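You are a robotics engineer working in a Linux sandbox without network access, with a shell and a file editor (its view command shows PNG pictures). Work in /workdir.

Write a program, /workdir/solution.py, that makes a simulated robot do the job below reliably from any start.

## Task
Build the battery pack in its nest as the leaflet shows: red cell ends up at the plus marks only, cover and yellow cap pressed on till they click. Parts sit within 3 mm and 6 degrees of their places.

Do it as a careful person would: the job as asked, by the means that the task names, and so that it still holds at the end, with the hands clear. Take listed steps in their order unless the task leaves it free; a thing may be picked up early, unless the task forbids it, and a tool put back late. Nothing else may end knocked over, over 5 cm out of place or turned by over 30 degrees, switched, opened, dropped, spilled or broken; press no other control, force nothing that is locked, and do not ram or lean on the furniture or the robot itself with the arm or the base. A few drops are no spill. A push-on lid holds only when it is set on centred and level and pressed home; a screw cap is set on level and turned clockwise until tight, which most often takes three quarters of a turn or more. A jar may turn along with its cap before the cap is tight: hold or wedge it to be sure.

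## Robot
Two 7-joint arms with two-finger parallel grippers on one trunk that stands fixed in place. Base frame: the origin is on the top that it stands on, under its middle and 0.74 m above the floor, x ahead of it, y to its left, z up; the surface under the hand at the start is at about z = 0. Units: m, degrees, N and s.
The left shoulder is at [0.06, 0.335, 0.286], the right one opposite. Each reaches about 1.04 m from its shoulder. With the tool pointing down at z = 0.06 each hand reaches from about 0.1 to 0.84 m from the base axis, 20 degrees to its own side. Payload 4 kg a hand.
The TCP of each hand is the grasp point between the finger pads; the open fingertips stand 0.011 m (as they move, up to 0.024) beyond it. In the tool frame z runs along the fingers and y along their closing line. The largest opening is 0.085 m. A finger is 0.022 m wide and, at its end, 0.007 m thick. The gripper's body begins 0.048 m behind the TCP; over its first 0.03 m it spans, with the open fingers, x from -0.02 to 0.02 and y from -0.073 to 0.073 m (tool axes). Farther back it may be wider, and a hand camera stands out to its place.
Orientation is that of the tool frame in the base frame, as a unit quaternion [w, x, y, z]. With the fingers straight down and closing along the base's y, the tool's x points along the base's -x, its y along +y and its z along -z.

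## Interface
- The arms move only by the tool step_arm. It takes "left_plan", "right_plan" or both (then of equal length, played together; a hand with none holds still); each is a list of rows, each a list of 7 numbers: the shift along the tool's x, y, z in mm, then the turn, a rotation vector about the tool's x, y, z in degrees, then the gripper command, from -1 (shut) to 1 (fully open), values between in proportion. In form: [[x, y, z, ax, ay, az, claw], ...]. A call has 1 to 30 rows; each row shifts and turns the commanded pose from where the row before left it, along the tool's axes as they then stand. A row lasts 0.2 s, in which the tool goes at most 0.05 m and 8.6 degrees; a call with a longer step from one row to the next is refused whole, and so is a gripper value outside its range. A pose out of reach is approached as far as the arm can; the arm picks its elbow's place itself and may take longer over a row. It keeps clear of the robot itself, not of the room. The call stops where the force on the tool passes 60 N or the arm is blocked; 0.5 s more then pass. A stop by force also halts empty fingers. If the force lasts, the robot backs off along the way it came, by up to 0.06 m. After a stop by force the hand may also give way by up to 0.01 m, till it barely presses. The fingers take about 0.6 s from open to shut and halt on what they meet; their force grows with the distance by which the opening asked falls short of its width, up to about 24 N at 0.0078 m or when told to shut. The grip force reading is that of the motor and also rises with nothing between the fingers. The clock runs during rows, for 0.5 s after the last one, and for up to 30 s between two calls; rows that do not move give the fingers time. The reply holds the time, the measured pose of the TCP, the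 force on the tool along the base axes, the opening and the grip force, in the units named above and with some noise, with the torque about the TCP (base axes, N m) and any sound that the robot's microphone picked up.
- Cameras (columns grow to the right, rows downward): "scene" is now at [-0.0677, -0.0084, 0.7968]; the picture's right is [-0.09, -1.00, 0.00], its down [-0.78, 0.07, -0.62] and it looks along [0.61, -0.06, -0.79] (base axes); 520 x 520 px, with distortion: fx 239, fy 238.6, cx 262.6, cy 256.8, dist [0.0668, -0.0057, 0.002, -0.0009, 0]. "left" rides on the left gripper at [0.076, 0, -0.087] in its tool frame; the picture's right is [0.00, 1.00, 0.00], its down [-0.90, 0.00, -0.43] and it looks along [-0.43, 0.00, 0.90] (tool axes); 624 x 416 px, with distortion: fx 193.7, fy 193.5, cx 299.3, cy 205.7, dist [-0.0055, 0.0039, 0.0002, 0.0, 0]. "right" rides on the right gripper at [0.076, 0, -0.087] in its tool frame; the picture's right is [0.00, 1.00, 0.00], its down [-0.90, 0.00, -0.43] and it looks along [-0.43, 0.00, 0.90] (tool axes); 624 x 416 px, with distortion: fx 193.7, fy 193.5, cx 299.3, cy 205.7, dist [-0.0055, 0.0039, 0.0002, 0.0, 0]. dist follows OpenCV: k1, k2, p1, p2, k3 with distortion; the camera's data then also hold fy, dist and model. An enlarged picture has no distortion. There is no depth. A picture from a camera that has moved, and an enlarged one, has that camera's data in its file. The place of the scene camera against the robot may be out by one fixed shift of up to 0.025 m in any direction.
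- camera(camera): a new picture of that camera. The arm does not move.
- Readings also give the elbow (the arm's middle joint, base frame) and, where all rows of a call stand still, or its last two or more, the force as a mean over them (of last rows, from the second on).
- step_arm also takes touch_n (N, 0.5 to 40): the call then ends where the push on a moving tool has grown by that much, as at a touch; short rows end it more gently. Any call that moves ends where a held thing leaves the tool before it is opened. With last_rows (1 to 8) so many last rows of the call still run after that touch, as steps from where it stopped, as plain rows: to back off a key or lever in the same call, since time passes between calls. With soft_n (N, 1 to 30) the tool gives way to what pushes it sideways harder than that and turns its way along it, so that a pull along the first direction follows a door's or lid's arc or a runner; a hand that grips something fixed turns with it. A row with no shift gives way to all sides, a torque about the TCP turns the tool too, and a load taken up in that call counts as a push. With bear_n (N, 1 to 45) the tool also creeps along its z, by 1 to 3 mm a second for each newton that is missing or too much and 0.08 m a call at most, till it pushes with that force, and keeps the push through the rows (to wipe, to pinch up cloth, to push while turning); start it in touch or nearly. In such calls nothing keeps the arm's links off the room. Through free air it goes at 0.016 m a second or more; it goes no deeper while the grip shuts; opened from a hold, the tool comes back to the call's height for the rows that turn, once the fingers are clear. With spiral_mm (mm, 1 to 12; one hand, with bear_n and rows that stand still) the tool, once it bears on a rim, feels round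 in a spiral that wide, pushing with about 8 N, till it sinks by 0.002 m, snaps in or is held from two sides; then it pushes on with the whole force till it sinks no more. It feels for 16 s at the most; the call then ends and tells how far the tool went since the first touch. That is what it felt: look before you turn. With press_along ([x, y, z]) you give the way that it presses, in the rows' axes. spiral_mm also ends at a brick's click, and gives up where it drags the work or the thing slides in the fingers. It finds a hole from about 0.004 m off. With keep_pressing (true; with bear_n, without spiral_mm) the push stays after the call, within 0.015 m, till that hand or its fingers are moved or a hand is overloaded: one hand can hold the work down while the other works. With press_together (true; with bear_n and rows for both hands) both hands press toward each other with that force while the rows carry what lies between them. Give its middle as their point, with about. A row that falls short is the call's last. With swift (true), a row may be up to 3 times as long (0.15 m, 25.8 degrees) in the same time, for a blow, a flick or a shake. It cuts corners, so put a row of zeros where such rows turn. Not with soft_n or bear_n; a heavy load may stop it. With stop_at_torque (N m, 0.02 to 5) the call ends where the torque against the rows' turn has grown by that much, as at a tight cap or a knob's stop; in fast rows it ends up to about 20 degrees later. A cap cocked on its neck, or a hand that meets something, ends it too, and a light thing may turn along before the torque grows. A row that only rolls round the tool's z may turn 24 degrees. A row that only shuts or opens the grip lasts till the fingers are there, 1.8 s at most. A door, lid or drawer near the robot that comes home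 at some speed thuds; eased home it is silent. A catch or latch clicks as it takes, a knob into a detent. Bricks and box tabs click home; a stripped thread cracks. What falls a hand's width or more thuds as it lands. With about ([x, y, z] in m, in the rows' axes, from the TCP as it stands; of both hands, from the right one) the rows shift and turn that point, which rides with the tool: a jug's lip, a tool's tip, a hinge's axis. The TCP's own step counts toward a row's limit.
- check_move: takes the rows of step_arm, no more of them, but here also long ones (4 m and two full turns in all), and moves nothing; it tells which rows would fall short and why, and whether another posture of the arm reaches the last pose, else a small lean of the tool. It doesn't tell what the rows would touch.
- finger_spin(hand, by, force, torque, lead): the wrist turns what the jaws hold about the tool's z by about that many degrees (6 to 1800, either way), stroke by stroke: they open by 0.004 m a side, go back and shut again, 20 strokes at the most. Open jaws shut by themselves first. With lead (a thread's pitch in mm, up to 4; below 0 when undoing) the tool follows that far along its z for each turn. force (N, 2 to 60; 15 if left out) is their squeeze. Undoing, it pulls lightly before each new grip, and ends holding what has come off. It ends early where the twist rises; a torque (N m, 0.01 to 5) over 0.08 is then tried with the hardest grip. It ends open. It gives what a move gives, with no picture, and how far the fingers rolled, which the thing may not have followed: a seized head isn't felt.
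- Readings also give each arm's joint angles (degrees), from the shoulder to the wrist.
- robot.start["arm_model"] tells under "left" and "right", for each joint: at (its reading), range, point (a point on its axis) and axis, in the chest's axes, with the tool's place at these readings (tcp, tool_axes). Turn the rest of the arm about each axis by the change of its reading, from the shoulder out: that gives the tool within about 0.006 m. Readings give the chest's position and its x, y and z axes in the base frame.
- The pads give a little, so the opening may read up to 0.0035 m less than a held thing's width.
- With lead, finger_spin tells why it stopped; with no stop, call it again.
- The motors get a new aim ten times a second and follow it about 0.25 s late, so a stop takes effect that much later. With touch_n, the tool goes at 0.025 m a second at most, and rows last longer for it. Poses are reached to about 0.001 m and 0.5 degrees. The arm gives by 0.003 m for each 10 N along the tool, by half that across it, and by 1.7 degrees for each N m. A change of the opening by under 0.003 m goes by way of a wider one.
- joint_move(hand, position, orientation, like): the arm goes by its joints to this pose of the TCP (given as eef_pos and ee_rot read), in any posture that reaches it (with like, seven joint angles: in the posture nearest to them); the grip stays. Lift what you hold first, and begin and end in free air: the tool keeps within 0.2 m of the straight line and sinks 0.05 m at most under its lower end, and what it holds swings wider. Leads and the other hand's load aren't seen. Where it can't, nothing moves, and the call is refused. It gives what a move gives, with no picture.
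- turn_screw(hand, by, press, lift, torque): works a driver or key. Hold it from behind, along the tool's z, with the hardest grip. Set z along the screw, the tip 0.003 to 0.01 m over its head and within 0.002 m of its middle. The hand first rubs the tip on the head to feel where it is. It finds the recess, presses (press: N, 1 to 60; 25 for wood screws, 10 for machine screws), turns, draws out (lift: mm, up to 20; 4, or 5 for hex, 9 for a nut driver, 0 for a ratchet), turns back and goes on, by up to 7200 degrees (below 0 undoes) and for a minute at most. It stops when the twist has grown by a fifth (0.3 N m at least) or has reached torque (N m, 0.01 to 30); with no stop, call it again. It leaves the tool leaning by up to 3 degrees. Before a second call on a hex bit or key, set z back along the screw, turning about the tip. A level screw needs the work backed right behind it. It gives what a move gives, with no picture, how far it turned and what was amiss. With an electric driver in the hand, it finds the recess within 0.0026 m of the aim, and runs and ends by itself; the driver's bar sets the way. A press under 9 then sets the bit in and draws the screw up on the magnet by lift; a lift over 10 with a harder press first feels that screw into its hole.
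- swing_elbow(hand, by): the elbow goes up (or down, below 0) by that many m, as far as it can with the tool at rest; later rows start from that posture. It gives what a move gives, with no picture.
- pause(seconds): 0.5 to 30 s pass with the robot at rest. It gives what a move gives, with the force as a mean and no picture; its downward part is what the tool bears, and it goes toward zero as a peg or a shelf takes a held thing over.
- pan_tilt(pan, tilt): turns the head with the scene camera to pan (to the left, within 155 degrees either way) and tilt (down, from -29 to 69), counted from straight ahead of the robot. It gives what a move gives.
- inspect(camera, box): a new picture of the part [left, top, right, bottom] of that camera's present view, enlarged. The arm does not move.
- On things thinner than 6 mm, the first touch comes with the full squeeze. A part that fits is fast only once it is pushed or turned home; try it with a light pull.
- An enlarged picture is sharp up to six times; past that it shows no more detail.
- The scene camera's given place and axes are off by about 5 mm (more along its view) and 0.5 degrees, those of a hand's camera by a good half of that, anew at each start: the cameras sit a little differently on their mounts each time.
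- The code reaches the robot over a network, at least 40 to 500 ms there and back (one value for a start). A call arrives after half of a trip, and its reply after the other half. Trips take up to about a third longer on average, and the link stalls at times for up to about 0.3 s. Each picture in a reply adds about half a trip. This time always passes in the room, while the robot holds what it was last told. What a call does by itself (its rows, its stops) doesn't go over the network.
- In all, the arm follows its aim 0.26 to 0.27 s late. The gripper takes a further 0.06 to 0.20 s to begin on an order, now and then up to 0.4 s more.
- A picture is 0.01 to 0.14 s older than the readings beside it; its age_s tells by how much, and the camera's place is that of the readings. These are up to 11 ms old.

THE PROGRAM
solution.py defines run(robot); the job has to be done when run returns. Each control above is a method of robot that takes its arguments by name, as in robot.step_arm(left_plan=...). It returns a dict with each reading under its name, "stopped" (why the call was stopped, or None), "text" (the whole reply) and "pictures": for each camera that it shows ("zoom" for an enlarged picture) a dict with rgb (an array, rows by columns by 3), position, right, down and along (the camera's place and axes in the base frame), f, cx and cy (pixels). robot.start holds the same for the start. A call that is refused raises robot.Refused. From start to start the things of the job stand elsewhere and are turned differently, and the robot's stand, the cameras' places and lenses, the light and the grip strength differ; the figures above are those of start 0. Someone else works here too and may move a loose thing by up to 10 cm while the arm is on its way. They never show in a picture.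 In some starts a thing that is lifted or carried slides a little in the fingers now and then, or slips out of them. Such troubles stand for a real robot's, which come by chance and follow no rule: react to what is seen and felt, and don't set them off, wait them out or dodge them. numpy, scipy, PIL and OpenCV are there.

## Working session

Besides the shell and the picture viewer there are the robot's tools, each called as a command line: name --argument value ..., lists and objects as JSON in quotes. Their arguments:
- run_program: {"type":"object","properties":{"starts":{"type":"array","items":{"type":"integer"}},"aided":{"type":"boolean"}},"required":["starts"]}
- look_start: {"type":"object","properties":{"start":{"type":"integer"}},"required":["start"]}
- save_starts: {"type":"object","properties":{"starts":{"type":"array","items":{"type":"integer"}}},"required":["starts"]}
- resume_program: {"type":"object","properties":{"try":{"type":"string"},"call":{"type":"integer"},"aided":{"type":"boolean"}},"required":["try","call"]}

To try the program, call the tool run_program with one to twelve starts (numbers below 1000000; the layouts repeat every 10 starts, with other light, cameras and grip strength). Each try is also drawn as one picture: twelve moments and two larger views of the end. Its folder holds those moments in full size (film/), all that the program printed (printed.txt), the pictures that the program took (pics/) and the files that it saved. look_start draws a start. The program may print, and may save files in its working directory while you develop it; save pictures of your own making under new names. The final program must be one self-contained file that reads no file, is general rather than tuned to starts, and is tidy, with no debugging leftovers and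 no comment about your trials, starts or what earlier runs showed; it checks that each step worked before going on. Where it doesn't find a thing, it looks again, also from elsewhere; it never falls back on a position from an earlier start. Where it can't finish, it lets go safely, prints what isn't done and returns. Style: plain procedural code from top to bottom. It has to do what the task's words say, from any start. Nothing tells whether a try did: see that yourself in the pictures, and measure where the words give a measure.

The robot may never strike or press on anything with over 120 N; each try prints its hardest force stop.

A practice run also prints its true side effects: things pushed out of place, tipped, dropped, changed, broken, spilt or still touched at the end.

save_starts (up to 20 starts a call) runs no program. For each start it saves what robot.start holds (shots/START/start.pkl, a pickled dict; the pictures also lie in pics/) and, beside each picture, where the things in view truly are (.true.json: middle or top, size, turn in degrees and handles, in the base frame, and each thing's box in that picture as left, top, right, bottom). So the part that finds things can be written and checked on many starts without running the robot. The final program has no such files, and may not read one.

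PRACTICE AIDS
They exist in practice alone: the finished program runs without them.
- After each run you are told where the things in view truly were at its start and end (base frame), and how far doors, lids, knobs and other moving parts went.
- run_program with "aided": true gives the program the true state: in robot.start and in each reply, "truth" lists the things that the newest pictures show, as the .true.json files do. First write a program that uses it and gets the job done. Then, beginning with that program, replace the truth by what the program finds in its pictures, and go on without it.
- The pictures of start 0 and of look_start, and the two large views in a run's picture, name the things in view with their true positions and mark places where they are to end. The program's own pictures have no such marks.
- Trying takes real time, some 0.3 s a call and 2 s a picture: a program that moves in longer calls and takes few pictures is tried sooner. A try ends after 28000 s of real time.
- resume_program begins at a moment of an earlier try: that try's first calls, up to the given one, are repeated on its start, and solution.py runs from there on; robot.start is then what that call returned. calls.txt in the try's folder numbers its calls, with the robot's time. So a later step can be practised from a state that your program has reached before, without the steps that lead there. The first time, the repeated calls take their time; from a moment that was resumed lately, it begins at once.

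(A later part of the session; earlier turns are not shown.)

```bash
cd /workdir && ls && wc -l src/*.py && cat mk.sh mki.sh && cat src/inject.py && cat src/dev.py
```

```text
__pycache__
ba.py
base.py
fd2.py
fd3.py
fitdims.py
lg.sh
mk.sh
mki.sh
off.py
pics
runs
shots
sl.sh
sl2.sh
solution.py
src
start0
tmp
tools.py
    78 src/dev.py
    59 src/dev0.py
    46 src/inject.py
   828 src/main.py
   199 src/motion.py
    12 src/t1.py
    16 src/t2.py
    26 src/t3.py
    22 src/t4.py
    30 src/t5.py
   633 src/vision.py
  1949 total
cat src/motion.py src/vision.py src/main.py src/dev.py > solution.py; python -m py_compile solution.py
(cat src/motion.py src/vision.py src/main.py src/dev.py; echo "$1"; cat src/inject.py) > solution.py; python -m py_compile solution.py

# ==== INJECT
build0, carry0 = build, carry
DROPPED = set()
def carry(robot, name, plan, end, more=0):
    rng = D['rng']
    if name not in DROPPED and not more and rng.random() < D['p'] * (P_CELL if 'cell' in name else 1):
        DROPPED.add(name); f = rng.uniform(F_MIN, 1.0); calls = [0]
        def tamper(k):
            calls[0] += 1
            if calls[0] == 2:
                rows = k[plan['hand'] + '_plan']; i = int(f * (len(rows) - 3))
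                k[plan['hand'] + '_plan'] = [r[:6] + [min(1.0, (plan['holds'] + 6) / 42.6 - 1)] if j >= i else r for j, r in enumerate(rows)][:i + 3]
                D['slip'] = plan['hand']
                D['tamper'] = None; log('  INJECT drop', name, 'f %.2f' % f, 'row', i, len(rows))
        D['tamper'] = tamper
    return carry0(robot, name, plan, end, more)
def topple(robot, name):
    rng = D['rng']; plan = {}; kind = kinds[name]
    here = where[name]
    approach(robot, name, here, [], plan); grasp(robot, name, plan); hand = plan['hand']
    end, _ = spare_place(name, plan, np.eye(3)); carry0(robot, name, plan, end)
    p, R = aim[hand]; size = MODELS[kind]['size']
    opts = [(p + UP * (max(size) / 2 + 25), R @ turn(a, s)) for a in 'xy' for s in (65, -65, 88, -88)]
    W = walls_around(name, 0)
    opts = [o for o in opts if strain(hand, o) < 5 and gap(gripper(plan['holds']), o, W) > 10] or [(p, R)]
    o = opts[rng.integers(len(opts))]
    move(robot, hand, [(o[0], R), o]); set_jaws(robot, hand, min(85, plan['holds'] + 30)); move(robot, hand, [(o[0] + 70 * UP, o[1]), (o[0] + 70 * UP, R)])
    where[name] = end; log('  INJECT topple', name, ps(joined(inverse((p, R)), o)))
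    return here
def build(robot):
    D['rng'] = rng = np.random.default_rng(int(robot.start['pictures']['scene']['rgb'].sum()) + SALT)
    D['p'] = 0
    if rng.random() < P_BUILD:
        D['p'] = P_DROP; log('MODE build'); return build0(robot)
    log('MODE topple'); take_stock(robot); PRESS_AT.clear(); RESTS_ON.clear()
    for name in rng.permutation(NAMES)[:N_TOPPLE]:
        name = str(name); log('TOPPLE', name)
        try:
            here = topple(robot, name)
            if 'cell' in name: here = level(*max((q for q in bench['spare'] if 450 < q[0] < 580 and abs(q[1]) < 420), key=lambda q: min(q[2], *[np.linalg.norm(q[:2] - w[0][:2]) - 40 for w in where.values()]))[:2], 0, 0)
            g = joined(inverse(bench['nest']), here)
            goal0 = level
            fit_in(robot, name, g[0][0], g[0][1], here[0][2], here[0][2] + 6, 4)
            where[name] = built.pop(name); log('TOPPLE OK', name)
        except Trouble as t: log('TOPPLE FAILED', name, t)


# ==== DEV
import pickle, time, traceback, warnings
warnings.simplefilter('ignore')
np.set_printoptions(suppress=True, precision=1, linewidth=200)
LOG = open('log.txt', 'w')
def log(*a): print(*a, file=LOG, flush=True)
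def ps(p): return 'none' if p is None else '%s%s' % (p[0].round(1), Rotation.from_matrix(p[1]).as_euler('xyz', degrees=True).round(1))
D = dict(n=0, calls=0, truth=None)
def wrap_(name, after=None, before=None):
    f = globals()[name]
    def g(*a, **k):
        if before: before(*a, **k)
        r = f(*a, **k)
        if after: after(r, *a, **k)
        return r
    globals()[name] = g
def a_look(v, robot, hand, points=None):
    D['n'] += 1; v['n'] = D['n']
    d = {k: x for k, x in v.items() if k not in ('image', 'colours', 'covered', 'solids')}; d['jpg'] = cv2.imencode('.png', D['rgb'][..., ::-1])[1]; d['gain'] = gains.get(hand); d['truth'] = D['truth']
    d['lens'] = dict(lens); d['bench'] = dict(bench); d['w'] = opening(hand); d['state'] = dict(where), dict(built), dict(kinds)
    pickle.dump(d, open('v%03d.pkl' % D['n'], 'wb'))
wrap_('look', a_look)
wrap_('locate', lambda r, v, kind, floor, c, rad, avoid=(): (rad < 200 or r[1] > .2) and log('  locate v%d' % v['n'], kind, ps(r[0]), '%.2f' % r[1]))
wrap_('calibrate', lambda r, *a: log('calib', ps(r), mount))
wrap_('grasp', lambda r, robot, name, p: log('  picked', p['hand'], 'psi %.0f' % heading(p['hand'], tcp(p['hand']))[0], 'grip', p['grip'][0], 'held', p['held'][0], 'w %.1f' % p['holds'], 'f', now[p['hand'] + '_finger_force'], 'lean %.0f' % (180 - tilt_of(p['tool'][1])), '' if p['rest'] is None else 'rest %.0f' % tilt_of(p['rest'])))
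def a_hold(r, robot, name, plan):
    h, share, old = plan['last']; hand = plan['hand']
    t = ''
    if D['truth']:
        c = joined(joined(tcp(hand), h), (UP * MODELS[kinds[name]]['size'][2] / 2, np.eye(3)))[0]
        T = D['truth']['things'] if isinstance(D['truth'], dict) else D['truth']
        if T:
            q = min(T, key=lambda q: np.linalg.norm(np.array(q['centre']) * 1000 - c)); t = 'truth-est %s tilt %s' % (np.array(q['centre']) * 1000 - c, q.get('tilt'))
    log('  hold v%d' % D['n'], h[0] - old[0], Rotation.from_matrix(h[1] @ old[1].T).as_rotvec(degrees=True), '%.2f' % share, 'SLID' if r else '', t)
wrap_('check_hold', a_hold)
wrap_('insert', lambda r, robot, name, plan, end, *a: log('  inserted', ps(joined(inverse(end), joined(tcp(plan['hand']), plan['held'])))))
wrap_('check_place', lambda r, robot, hand, name, goal: log('  after v%d' % D['n'], ps(joined(inverse(goal), bench['after'][0])), '%.2f' % bench['after'][1]))
def near_truth(kind, pose):
    T = D['truth']; T = (T['things'] if isinstance(T, dict) else T) or []
    if not T: return ''
    c = middle_of(kind, pose); q = min(T, key=lambda q: np.linalg.norm(np.array(q['centre']) * 1000 - c))
    return 'truth %s %s tilt %s yaw %s' % (q['name'], np.array(q['centre']) * 1000 - c, q.get('tilt'), q.get('yaw'))
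def a_measure(r, robot, name, pose):
    log('  RETRY measure v%d' % D['n'], name, ps(pose), '->', ps(r[0]), 'tilt %.0f share %.2f' % (tilt_of(r[0][1]), r[1]), near_truth(kinds[name], r[0]))
    pickle.dump((name, pose, r), open('m%03d.pkl' % D['n'], 'wb'))
wrap_('measure', a_measure)
wrap_('hunt', lambda r, views, p, kind, c, reach: np.ndim(reach) and log('  hunt v%d' % views[-1]['n'], kind, *((ps(r[0][0]), '%.2f' % r[0][1]) if r else ())))
wrap_('set_down', lambda r, robot, name, plan, end, push: log('  RETRY set_down', ps(end), 'got', (joined(tcp(plan['hand']), plan['held'])[0] - end[0])))
wrap_('recover', None, lambda robot, name, plan: log('  RETRY', traceback.format_exc().strip().split('\n')[-1], 'call', D['calls'], *((tcp(plan['hand'])[0].round(), np.array(now[plan['hand'] + '_joint angles']).round()) if 'fell short of its' in traceback.format_exc().strip().split('\n')[-1] else ())))
wrap_('go_home', None, lambda robot, hand: D['calls'] > 2 and log('  RETRY go_home', hand, np.array(now[hand + '_joint angles']).round()))
wrap_('check_again', None, lambda robot, name: log('  RETRY check_again', name))
wrap_('press_home', None, lambda *a: log('  RETRY press_home'))
wrap_('fit_in', None, lambda robot, name, *a, **k: log(name, 'call', D['calls'], 't', now['clock']))
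run0 = run
def run(robot):
    t0 = time.time()
    def hook(name):
        f = getattr(robot, name)
        def g(**k):
            D['calls'] += 1
            if name == 'step_arm' and D.get('tamper'): D['tamper'](k)
            r = f(**k)
            if D.get('slip'):
                r = f(**{D.pop('slip') + '_plan': [[0, 0, 0, 0, 0, 0, -1]] * 4}); r['stopped'] = 'the held thing left the tool'
            if name == 'inspect': D['rgb'] = r['pictures']['zoom']['rgb']; D['truth'] = r.get('truth')
            extra = [l for l in r['text'].split('\n') if not l.startswith(('left', 'right', 'clock', 'chest', 'head ', 'truth', 'stops so far', 'hardest press')) and 'as much as was asked' not in l]
            if extra and name != 'inspect': log('    >> call', D['calls'], r.get('clock'), *[l[:230] for l in extra])
            if r.get('stopped') and name == 'step_arm':
                h = 'left' if 'left_plan' in k else 'right'; log('    stop', D['calls'], np.array(r[h + '_eef_pos']) * 1000, r[h + '_wrist_force'], 'w', r[h + '_gripper_width'])
            return r
        setattr(robot, name, g)
    for n in ('step_arm', 'inspect', 'joint_move'): hook(n)
    D['final'] = 1
    try: run0(robot)
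    except Exception: log(traceback.format_exc()); print(traceback.format_exc()[-400:])
    log('END', D['calls'], now['clock'], 'real %.0f' % (time.time() - t0))
```

```bash
cd /workdir && cat src/motion.py
```

```text
"""Builds the battery pack in its nest, in the order of the leaflet. Lengths are in mm, angles in degrees."""
from contextlib import suppress
from itertools import chain, product

import cv2
import numpy as np
from scipy import ndimage
from scipy.optimize import least_squares
from scipy.spatial import ConvexHull
from scipy.spatial.transform import Rotation

HANDS = ('left', 'right')
SIDE = {'left': 1, 'right': -1}
DOWN = np.diag([-1.0, 1.0, -1.0])
UP = np.array([0.0, 0.0, 1.0])
SHOULDER = np.array([60.0, 335.0, 286.0])
UPPER_ARM, FOREARM, HAND_LENGTH = 421.0, 314.5, 309.5

now = {}        # the latest readings
sounds = []     # what has been heard
aim = {}        # hand -> commanded position and orientation
jaws = {}       # hand -> commanded opening
lens = {}       # hand -> its camera's place, axes and lens as given at the start
mount = {}      # hand -> correction of that camera's place and turn
gains = {}      # hand -> colour balance of that camera
where = {}      # thing -> its pose, while it stands outside the pack
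built = {}      # thing -> its pose in the pack
kinds = {}      # thing -> its kind
doubted = set()     # things in the pack that may have been knocked out of place
bench = {}      # the nest's pose, the table's extent, its bare places and the corners of what is fixed on it
first_views = []    # the table as it looked before the work began


class Trouble(Exception):
    """A step did not work."""


# ---------------------------------------------------------------- moving

def turn(axis, degrees):
    return Rotation.from_euler(axis, degrees, degrees=True).as_matrix()


def upright(yaw):
    return turn('z', yaw) @ DOWN


def wrist_of(hand, tool):
    """The wrist as seen from the shoulder."""
    return tool[0] - HAND_LENGTH * tool[1][:, 2] - SHOULDER * [1, SIDE[hand], 1]


def heading(hand, tool):
    """The tool's yaw, counted within the range of the wrist, and how far that is from the middle of the range."""
    x, y, _ = wrist_of(hand, tool)
    middle = 180 + np.degrees(np.arctan2(y, x))
    twist = wrap(np.degrees(np.arctan2(-tool[1][0, 1], tool[1][1, 1])) - middle)
    return middle + twist, twist


def strain(hand, tool):
    """A cost that grows steeply where a pose nears the limits of the elbow or the wrist, lies far across the trunk,
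    or leans so that it draws the elbow in toward the leaflet or back behind the shoulder."""
    wrist = wrist_of(hand, tool)
    span = np.linalg.norm(wrist)
    along = wrist / span
    across = UP - along * along[2]
    ahead = (UPPER_ARM ** 2 - FOREARM ** 2 + span ** 2) / (2 * span)
    forearm = wrist - ahead * along - np.sqrt(max(UPPER_ARM ** 2 - ahead ** 2, 0)) * across / np.linalg.norm(across)
    bend = np.degrees(np.arccos(forearm @ tool[1][:, 2] / np.linalg.norm(forearm)))
    twist = abs(heading(hand, tool)[1])
    inward = SIDE[hand] * (wrist[0] * tool[1][1, 2] - wrist[1] * tool[1][0, 2]) / np.hypot(*wrist[:2])
    return (twist / 100 + 3 * max(0, 256 - span, span - 712) + 6 * (max(0, bend - 110) + max(0, twist - 155))
            + 400 * max(0, inward - 0.35) + 2 * max(0, 150 - wrist[0]) + 0.5 * max(0, -200 - SIDE[hand] * tool[0][1]))


def tcp(hand):
    w, x, y, z = now[hand + '_ee_rot']
    return np.array(now[hand + '_eef_pos']) * 1000, Rotation.from_quat([x, y, z, w]).as_matrix()


def opening(hand):
    return now[hand + '_gripper_width'] * 1000


def force(hand):
    return np.array(now[hand + '_wrist_force'])


def tip_length(width):
    """How far the fingertips stand beyond the TCP at this opening."""
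    return np.sqrt(57.5 ** 2 - (width / 2 - 5.5) ** 2) - 33.0


def angle_between(a, b):
    return np.degrees(Rotation.from_matrix(a.T @ b).magnitude())


def note(reply):
    now.update(reply)
    sounds.append(reply.get('heard') or '')


def move(robot, hand, targets, width=None, step=30.0, rest=2, **options):
    """Go through the poses on straight lines. Returns why the arm stopped, or None."""
    if width is not None:
        jaws[hand] = width
    claw = float(np.clip(jaws[hand] / 42.6 - 1, -1, 1))
    p, R = aim[hand]
    rows = []
    for goal, goal_R in targets:
        p0, R0 = p, R
        spin = Rotation.from_matrix(R0.T @ goal_R).as_rotvec()
        n = int(max(1, np.ceil(np.linalg.norm(goal - p0) / step), np.ceil(np.degrees(np.linalg.norm(spin)) / 8)))
        for k in range(1, n + 1):
            shift = np.round(R.T @ (p0 + (goal - p0) * k / n - p), 1)
            left_to_turn = R.T @ R0 @ Rotation.from_rotvec(spin * k / n).as_matrix()
            twist = np.round(Rotation.from_matrix(left_to_turn).as_rotvec(degrees=True), 1)
            rows.append([*map(float, shift), *map(float, twist), claw])
            p, R = p + R @ shift, R @ Rotation.from_rotvec(twist, degrees=True).as_matrix()
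    rows += [[0.0] * 6 + [claw]] * rest
    for first in range(0, len(rows), 30):
        note(robot.step_arm(**{hand + '_plan': rows[first:first + 30]}, **options))
        if now['stopped']:
            aim[hand] = tcp(hand)
            return now['stopped']
    at, at_R = tcp(hand)
    if rest and np.linalg.norm(force(hand)) < 2.5:
        astray = np.linalg.norm(at - p) > 9 or angle_between(at_R, R) > 3
        share = 1.0 if astray else 0.15
        p = p + share * (at - p)
        R = R @ Rotation.from_rotvec(share * Rotation.from_matrix(R.T @ at_R).as_rotvec()).as_matrix()
    aim[hand] = p, R
    return None


def settle(robot, hand, p, R, tolerance):
    """Take out the error that friction in the joints has left, sideways above all. Returns why the arm stopped, or None."""
    for _ in range(3):
        at, at_R = tcp(hand)
        if np.hypot(*(p - at)[:2]) < tolerance and abs(p[2] - at[2]) < 3 * tolerance and angle_between(at_R, R) < 1.25 * tolerance:
            return None
        stopped = move(robot, hand, [(aim[hand][0] + 0.8 * (p - at), R @ at_R.T @ aim[hand][1])])
        if stopped:
            return stopped
    return None


def course(hand, start, end):
    """Poses in small steps from one to the other. A leaning tool is set upright before it swings round."""
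    keys = []
    for p, R in (start, end):
        yaw = heading(hand, (p, R))[0]
        keys.append(np.r_[p, yaw, Rotation.from_matrix(upright(yaw).T @ R).as_rotvec(degrees=True)])
    if abs(keys[1][3] - keys[0][3]) > 30 and max(np.linalg.norm(key[4:]) for key in keys) > 20:
        keys[1:1] = [np.r_[key[:4], 0, 0, 0] for key in keys]
    steps = [np.linspace(a, b, int(max(np.linalg.norm((b - a)[:3]) / 29, np.linalg.norm((b - a)[3:]) / 7.7)) + 2)[1:]
             for a, b in zip(keys, keys[1:])]
    return [(key[:3], upright(key[3]) @ Rotation.from_rotvec(key[4:], degrees=True).as_matrix()) for key in np.vstack(steps)]


def go_home(robot, hand):
    """Take the arm by its joints to its plain posture, high over its own side of the table, if there is a way."""
    y = SIDE[hand] * np.clip(SIDE[hand] * tcp(hand)[0][1], 240, 440)
    with suppress(robot.Refused):
        note(robot.joint_move(hand=hand, position=[0.42, float(y) / 1000, 0.33], orientation=[0, 1, 0, 0], like=[0, 20, 0, 90, 0, 70, 0]))
        aim[hand] = tcp(hand)


def travel(robot, hand, p, R, height, width=None, slack=10):
    """Rise to the height, cross over and come down to the pose. An arm that has wound itself up, or has fallen
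    short, goes home first."""
    _, _, upper_roll, _, fore_roll, bend, _ = now[hand + '_joint angles']
    wound = max(abs(upper_roll), abs(fore_roll)) > 70 or bend < 10 or aim[hand][1][2, 2] > -0.8
    far = angle_between(aim[hand][1], R) > 20 or np.linalg.norm(aim[hand][0] - p) > 150
    for by_home in (wound and far, True):
        if by_home:
            rise(robot, hand, 250 - aim[hand][0][2])
            go_home(robot, hand)
        p0, R0 = aim[hand]
        height = max(height, p[2])
        start, end = (np.r_[p0[:2], max(height, p0[2])], R0), (np.r_[p[:2], height], R)
        way = [start] * int(start[0][2] > p0[2] + 1) + course(hand, start, end) + [(p, R)] * int(height > p[2])
        stopped = move(robot, hand, way, width)
        if stopped:
            raise Trouble(stopped)
        if np.linalg.norm(tcp(hand)[0] - p) < slack:
            return
    raise Trouble('the %s hand fell short of its goal' % hand)


def rise(robot, hand, by):
    p, R = aim[hand]
    return move(robot, hand, [(p + max(by, 0) * UP, R)], step=10)


def set_jaws(robot, hand, width):
    move(robot, hand, [], width=width, rest=3)
    return opening(hand)
```

```bash
cd /workdir && sed -n 1,330p src/vision.py
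```

```text
# ---------------------------------------------------------------- shapes (mm)
# A part's own axes: x along its length toward the BUTTON end, z up from its foot.

def box(length, width, z0, z1, x=0.0, y=0.0, bevel=0.0):
    corners = {(x + a * (length / 2 - c), y + b * (width / 2 - d), z)
               for a in (-1, 1) for b in (-1, 1) for c, d in ((bevel, 0), (0, bevel)) for z in (z0, z1)}
    return np.array(sorted(corners), float)


def disc(diameter, z0, z1, x=0.0, y=0.0, n=20):
    angles = np.arange(n) * 2 * np.pi / n
    return np.array([(x + diameter / 2 * np.cos(a), y + diameter / 2 * np.sin(a), z)
                     for a in angles for z in sorted({z0, z1})])


def patch(length, width, z, x=0.0, y=0.0, nx=5, ny=3):
    return np.array([(x + a * length, y + b * width, z)
                     for a in np.linspace(-0.5, 0.5, nx) for b in np.linspace(-0.5, 0.5, ny)])


def border(length, width, *heights):
    """Spots along a rectangle. Given at two heights, a spot counts if it agrees at either."""
    steps = np.linspace(-0.42, 0.42, 4)
    return np.array([[p for s in (-0.5, 0.5) for t in steps
                      for p in ((t * length, s * width, z), (s * length, t * width, z))] for z in heights])


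def dots(places, z):
    return np.array([(x, y, z) for x, y in places], float)


def faces(points):
    """The planes that bound a convex solid; None for a flat shape."""
    return np.unique(ConvexHull(points).equations.round(6), axis=0) if np.ptp(points, axis=0).min() > 0 else None


def placed(points, pose):
    return points @ pose[1].T + pose[0]


def level(x, y, z, yaw):
    return np.array([x, y, z], float), turn('z', yaw)


def joined(a, b):
    return a[0] + a[1] @ b[0], a[1] @ b[1]


def inverse(pose):
    return -pose[1].T @ pose[0], pose[1].T


def pivot(kind, pose):
    """A frame fixed to the thing, at its middle and with the axes of the base."""
    return UP * MODELS[kind]['size'][2] / 2, pose[1].T


def middle_of(kind, pose):
    return placed(pivot(kind, pose)[0], pose)


def lowest(kind, pose):
    return min(placed(points, pose)[:, 2].min() for _, points in MODELS[kind]['edges'])


def surround(kind, pose, margin=0):
    length, width, height = MODELS[kind]['size']
    return placed(box(length + 2 * margin, width + 2 * margin, 0, height), pose)


def apart(kind, a, b):
    """How far the thing's corners lie from each other at these two poses; of a round thing, its ends."""
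    points = surround(kind, ORIGIN) * (1 if MODELS[kind]['period'] else UP)
    return np.linalg.norm(placed(points, a) - placed(points, b), axis=1).max()


def tilt_of(R):
    return np.degrees(np.arccos(np.clip(R[2, 2], -1, 1)))


def yaw_of(R):
    return np.degrees(np.arctan2(R[1, 0], R[0, 0]))


def wrap(degrees, period=360.0):
    return (degrees + period / 2) % period - period / 2


ORIGIN = level(0, 0, 0, 0)
AXES = np.vstack([np.eye(3), -np.eye(3)])
RESTS = np.array([turn('x', angle) for angle in (0, 90, 180, 270)] + [turn('y', 90), turn('y', 270)])
COLUMNS = [-43.0, -21.5, 0.0, 21.5, 43.0]
SOCKETS = [(x, y) for x in COLUMNS for y in (12.5, -12.5)]
RACK_HOLES = [(x, y) for y in (23.0, -23.0) for x in (84.0, 42.0, 0.0, -42.0, -84.0)]
NEST_PIECES = [box(175, 115, 0, 8.4), box(12.3, 47.5, 0, 12.8, 74.7), box(127, 69, 0, 19)]
RACK_PIECES = [box(242, 97, 0, 5.5), box(213, 93, 0, 25)]
TRAY_PIECES = [rim for side in (-1, 1) for rim in (box(281, 5, 0, 14, y=52.3 * side), box(5, 109.6, 0, 14, 138 * side))]
TRAY_FLOOR = 4.0
TABS = [-43.0, -10.75, 32.25]
BETWEEN = [(x + 10.75, 0) for x in COLUMNS[:4]]


def cell_model(end):
    top = [('red', disc(12, 65, 65, n=10))] if end == 'red' else [('neutral', disc(11, 65, 65, n=10))]
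    return dict(size=(18, 18, 65), period=0, colour='green',
                spots=top + [('neutral', disc(3, 65, 65, n=4)), ('not blue', disc(16, 65, 65, n=10)),
                             ('green', disc(6, 30, 42, n=4)), ('not ' + top[0][0], disc(17.4, 65, 65, n=10))],
                edges=[('green', disc(18.3, 1.0, 64.6, n=28)),
                       ('red', disc(16.4, 65, 65)) if end == 'red' else ('not green', disc(14.8, 65.1, 65.1))])


def plate_model(length):
    return dict(size=(length, 45, 16), period=180, colour='copper',
                spots=[('copper', border(length - 4, 41, 1)), ('copper', patch(length - 8, 20, 1)),
                       ('not copper', border(length + 5, 50, 0))]
                + [('not copper', patch(0, 36, 0, side * (length / 2 + 3), nx=1)) for side in (-1, 1)],
                edges=[('warm', box(length, 45, 0, 1, bevel=1.7)), ('warm', np.vstack([box(2, 12.2, 1, 13), box(2, 7.5, 15.3, 15.3)]))],
                top=[('edged', box(0, 12, 4, 9))],
                props=[turn('y', 180 - np.degrees(np.arctan2(14.3, length / 2 - 1))), turn('x', 137)])


# For each kind of thing: its size, after how many degrees it looks the same, its main colour, the colours
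# that show at spots on and around it, and convex pieces with the tone that sets off their outlines.
MODELS = {
    'nest': dict(size=(175, 115, 18), period=360, colour=None,
                 spots=[('reddish', patch(7, 40, 12.5, 74.7)),
                        ('red', dots([(x + a, -46 + b) for x in COLUMNS[::2] for a in (-5, 5) for b in (-5, 5)], 8.4)),
                        ('not red', dots([(x + a, -46 + b) for x in COLUMNS[1::2] for a in (-5, 5) for b in (-5, 5)], 8.4)),
                        ('neutral', border(168, 110, 8)), ('blue', border(190, 130, 0))],
                 edges=[('red' if k % 2 == 0 else 'light', box(17.9, 17.9, 8.4, 8.4, x, -46)) for k, x in enumerate(COLUMNS)]
                 + [('not red' if k % 2 == 0 else 'dark', box(12.07, 2.66, 8.4, 8.4, x, -46)) for k, x in enumerate(COLUMNS)]
                 + [('not red', box(2.66, 12.07, 8.4, 8.4, x, -46)) for x in COLUMNS[::2]]
                 + [('warm', box(126.4, 68.8, 8.4, 18.3)), ('red', box(12.3, 47.5, 8.4, 12.8, 74.7, bevel=1))]),
    'rack': dict(size=(240, 96, 25), period=180, colour=None,
                 spots=[('green', np.array([dots(RACK_HOLES, z) for z in (30, 48)])),
                        ('not blue', border(230, 86, 6)), ('neutral', patch(126, 0, 25, nx=4, ny=1)),
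                        ('blue', border(254, 112, 0, 25))],
                 edges=[('green', disc(18, 26, 70.5, x, y, 12)) for x, y in RACK_HOLES]),
    'tray': dict(size=(282, 110, 14), period=180, colour=None, edges=[('warm', box(282, 110, 0, 14))]),
    'shell': dict(size=(113, 56, 24), period=180, colour='sooty',
                  spots=[('charcoal', dots([(x, y) for x, _ in BETWEEN for y in (-22, 0, 22)], 24)), ('pit', dots(SOCKETS, 24)),
                         ('not charcoal', border(121, 64, 0, 22))],
                  edges=[('black', box(112.8, 56, 0, 17.5)), ('black', box(107, 49.8, 17.5, 24))]
                  + [('hole', disc(19.1, 23, 23, x, y)) for x, y in SOCKETS]),
    'plus cell': cell_model('red'),
    'minus cell': cell_model('grey'),
    'frame': dict(size=(108, 50, 16), period=360, colour='grey',
                  spots=[('grey', dots(BETWEEN + [(x, 0) for x in COLUMNS], 12)), ('not blue', border(105, 47, 14)),
                         ('not grey', dots(SOCKETS, 12)), ('not grey', border(116, 58, 0, 16)),
                         ('reddish', patch(6, 48, 14, 50, nx=4, ny=13)[:, None])],
                  edges=[('warm', box(108, 50.4, 0, 15.1)), ('red', box(1.8, 47.5, 12.9, 12.9, 52.85))]
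                  + [('hole', disc(16.5, 11.1, 11.1, x, y)) for x, y in SOCKETS]),
    'narrow plate': plate_model(17),
    'wide plate': plate_model(38.8),
    'board': dict(size=(104, 49, 22), period=360, colour='green',
                  spots=[('green', border(99, 44, 1.6)), ('white', patch(11, 26, 22, -26)),
                         ('not green', border(111, 56, 0))],
                  edges=[('green', box(104, 48.6, 0, 1.6)),
                         ('pale', np.vstack([box(16, 32, 1.6, 20, -26, bevel=1.5), box(13, 29, 22, 22, -26, bevel=1)]))]
                  + [('red', box(7, 3.2, 1.7, 1.7, x, y)) for x in TABS for y in (-9.3, 9.3)]),
    'spring': dict(size=(10.4, 10.4, 12), period=0, colour='steel',
                   spots=[('steel', disc(8.5, 5, 11, n=8)), ('not steel', border(19, 19, 0, 12))],
                   edges=[('steel', disc(10.6, 0.9, 10.8))], props=[turn('y', 90)]),
    'button': dict(size=(16, 36, 18), period=180, colour='red',
                   spots=[('red', patch(11, 21, 17, nx=3, ny=5)), ('red', patch(8, 22, 3, nx=3, ny=3)),
                          ('not red', border(23, 42, 0, 17))],
                   edges=[('red', np.vstack([box(16, 26, 0, 15), box(12, 22, 17.5, 17.5)])), ('red', box(11.7, 36, 0, 2))]),
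    'cover': dict(size=(113, 56, 78), period=360, colour='sooty',
                  spots=[('charcoal', patch(30, 20, 70, 10)), ('charcoal', patch(10, 46, 70, -47, nx=3, ny=5)),
                         ('charcoal', border(110, 50, 70)), ('pit', patch(12, 27, 74, -26, nx=3)),
                         ('pit', patch(12, 22, 70, 43, nx=3)), ('not charcoal', border(123, 66, 0, 70))],
                  edges=[('black', box(113.3, 56, 0, 70)), ('warm', box(113, 55.8, 70, 70)), ('hole', box(19, 35.5, 74.4, 74.4, -26)),
                         ('hole', box(20, 30, 70.2, 70.2, 43))]),
    'cap': dict(size=(29, 45, 12.3), period=180, colour='yellow',
                spots=[('yellow', border(24, 40, 12)), ('yellow', patch(12, 24, 12)), ('not yellow', border(36, 52, 0, 12)),
                       ('blue', border(50, 66, 0))],
                edges=[('warm', np.vstack([box(28.6, 44.6, 0, 11.3), box(26.6, 42.6, 12.3, 12.3)]))],
                top=[('not edged', border(21, 37, 12.3))]),
}


# ---------------------------------------------------------------- pictures

TABLE_COLOUR = np.array([0.335, 0.565, 0.83])   # the blue top, with white at one


def ramp(value, low, high):
    return np.clip((value - low) / (high - low), 0, 1)


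def balanced(rgb, hand):
    """The picture with the camera's cast and exposure taken out by way of the table's colour. Channels that are
    clipped all count as equally bright."""
    pixels = rgb[::4, ::4].reshape(-1, 3).astype(float)
    table = pixels[(pixels[:, 2] > 1.5 * pixels[:, 0]) & (pixels[:, 2] > 1.15 * pixels[:, 1]) & (pixels[:, 2] > 60)]
    if len(table) > 0.03 * len(pixels):
        table = table[table[:, 2] >= np.median(table[:, 2])]
        gains[hand] = TABLE_COLOUR / np.median(table, axis=0)
    gain = gains.get(hand, np.full(3, 1 / 220))
    image = rgb * (gain + ramp(rgb.astype(float), 225, 254) * (gain.max() - gain))
    return cv2.GaussianBlur(image.astype(np.float32), (0, 0), 0.8)


def speck(view):
    """Where the picture is without hue and full of fine detail, as on a coil of steel."""
    scale = view['f'] / view['eye'][2]
    detail = np.hypot(*np.gradient(tone(view, 'shade')))
    soft = cv2.GaussianBlur(view['image'], (0, 0), scale)
    busy = ramp(cv2.GaussianBlur(np.minimum(detail, 0.05), (0, 0), 0.7 * scale), 0.008, 0.032)
    dull = ramp(np.ptp(soft, axis=2) / (soft.max(axis=2) + 0.03), 0.55, 0.35)
    return cv2.erode((busy * dull).astype(np.float32), cv2.getStructuringElement(cv2.MORPH_ELLIPSE, (5, 5)))


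def colour(view, name):
    """How surely each pixel has this colour, from 0 to 1."""
    if name.startswith('not '):
        return 1 - colour(view, name[4:])
    if name not in view['colours']:
        r, g, b = cv2.split(view['image'])
        top = np.maximum(np.maximum(r, g), b) + 0.03
        dull = ramp((top - 0.03 - np.minimum(np.minimum(r, g), b)) / top, 0.42, 0.25)
        view['colours'][name] = {
            'blue': lambda: ramp((b - r) / top, 0.25, 0.42) * ramp((b - g) / top, 0.0, 0.15),
            'green': lambda: ramp((g - np.maximum(r, b)) / top, 0.05, 0.2),
            'red': lambda: ramp((r - g) / top, 0.3, 0.55) * ramp((g - b) / top, 0.22, 0.12),
            'reddish': lambda: ramp((r - g) / top, 0.0, 0.3),
            'copper': lambda: ramp((r - g) / top, 0.18, 0.33) * ramp((g - b) / top, 0.06, 0.14),
            'yellow': lambda: ramp((g - b) / top, 0.18, 0.34) * ramp((r - g) / top, -0.16, -0.06) * ramp(g, 0.3, 0.45),
            'neutral': lambda: dull,
            'charcoal': lambda: dull * ramp(r, 0.06, 0.11) * ramp(r, 0.55, 0.42),
            'sooty': lambda: ramp(top, 0.56, 0.42) * ramp((b - r) / top, 0.5, 0.38) * ramp(np.maximum(r, g) - b, 0.1, 0.05),
            'pit': lambda: ramp(r, 0.16, 0.1) * ramp(top, 0.33, 0.23),
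            'grey': lambda: dull * ramp(top, 0.3, 0.42) * ramp(r, 0.95, 0.8),
            'steel': lambda: speck(view),
            'edged': lambda: ramp(ndimage.maximum_filter(np.hypot(*np.gradient(tone(view, 'shade'))), 7), 0.008, 0.025),
            'white': lambda: dull * ramp(r, 0.55, 0.75),
        }[name]()
    return view['colours'][name]


def tone(view, name):
    """A plain mix of the colour channels, in which edges keep their true place."""
    if name.startswith('not '):
        return -tone(view, name[4:])
    if name == 'steel':
        return colour(view, name)
    if name == 'shade':
        return 0.5 * np.log(view['image'].mean(axis=2) + 0.08)
    mix = {'light': (0.33, 0.33, 0.33), 'dark': (-0.33, -0.33, -0.33), 'black': (0.7, 0, -1.4), 'hole': (-0.6, -0.4, 0), 'pale': (1, 0, 0), 'red': (1, -1, 0),
           'green': (-0.3, 1, -0.7), 'warm': (1, 0, -1)}[name]
    return view['image'] @ np.float32(mix)


def project(view, points):
    local = (points - view['eye']) @ view['axes']
    return view['centre'] + view['f'] * local[..., :2] / np.maximum(local[..., 2:], 1.0)


def rays_of(view, pixels):
    """The lines of sight through these pixels, in the axes of the base."""
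    return np.insert((pixels - view['centre']) / view['f'], 2, 1, axis=-1) @ view['axes'].T


def ground_of(view):
    """For each pixel the point where its line of sight meets the table's plane."""
    rays = rays_of(view, np.indices(view['covered'].shape[::-1]).T)
    return view['eye'] - rays * view['eye'][2] / rays[..., 2:]


def changed(view, before):
    """How surely each pixel differs from an earlier picture from the same place, from 0 to 1."""
    old = cv2.remap(before['image'], project(before, ground_of(view)).astype(np.float32), None, cv2.INTER_LINEAR)
    beyond = np.maximum(view['image'] - cv2.dilate(old, None), cv2.erode(old, None) - view['image']).max(axis=2)
    return ramp(cv2.morphologyEx(beyond, cv2.MORPH_CLOSE, np.ones((9, 9))), 0.02, 0.08)


def sample(image, pixels, outside):
    flat = pixels.reshape(-1, 2).T
    values = ndimage.map_coordinates(image, flat[::-1], order=1, cval=outside)
    return values.reshape(pixels.shape[:-1])


def entry(eye, points, planes, margin):
    """Which part of the way from the eye to each point lies before a convex solid; 1 if it is not in the way."""
    start = planes[:, :3] @ eye + planes[:, 3] + margin
    slope = (points - eye) @ planes[:, :3].T
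    cross = -start / np.where(abs(slope) < 1e-9, 1e-9, slope)
    enter = np.where(slope < 0, cross, 0).max(axis=1)
    leave = np.where(slope >= 0, cross, 1).min(axis=1)
    return np.where(enter < np.minimum(leave, 1), enter, 1)


def hidden(eye, points, planes, margin=0.4):
    return entry(eye, points, planes, margin) < 1


def finger_solids(width):
    tip, half = tip_length(width), width / 2
    return [box(span, depth, tip - z0, tip - z1, y=side * (half + depth / 2 - 0.6))
            for side in (-1, 1) for span, depth, z0, z1 in ((24, 9.5, 39, -1), (26, 16, 50, 7), (42, 36, 90, 36))]


def shaded(view, *layers):
    """An image of ones, on which the solids of each layer are drawn with its value."""
    image = np.ones(view['image'].shape[:2], np.float32)
    for value, solids in layers:
        for solid in solids:
            cv2.fillConvexPoly(image, cv2.convexHull(project(view, solid).astype(np.int32)), value)
    return image


def mark_fingers(view, width):
    """Note what the hand's own fingers cover, and what else can hide a thing."""
    solids = [placed(solid, view['tool']) for solid in finger_solids(width)]
    return dict(view, solids=[faces(solid) for solid in solids + bench.get('fixed', [])], covered=shaded(view, (0, solids)) == 0)


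def read_off(image, pixels, outside):
    """The image's values at the nearest pixels."""
    u, v = np.moveaxis(np.clip(pixels + 1.5, 0, np.array(image.shape[::-1]) + 1).astype(int), -1, 0)
    return np.pad(image, 1, constant_values=outside)[v, u]


def likeness(view, spots, places, turns):
    """How well the colours agree with a thing at each of these places and turns, from 0 to 1."""
    total = np.ones(len(places))
    for name, points in spots:
        pixels = project(view, points @ turns.transpose(0, 2, 1)[:, None] + places[:, None, None])
```

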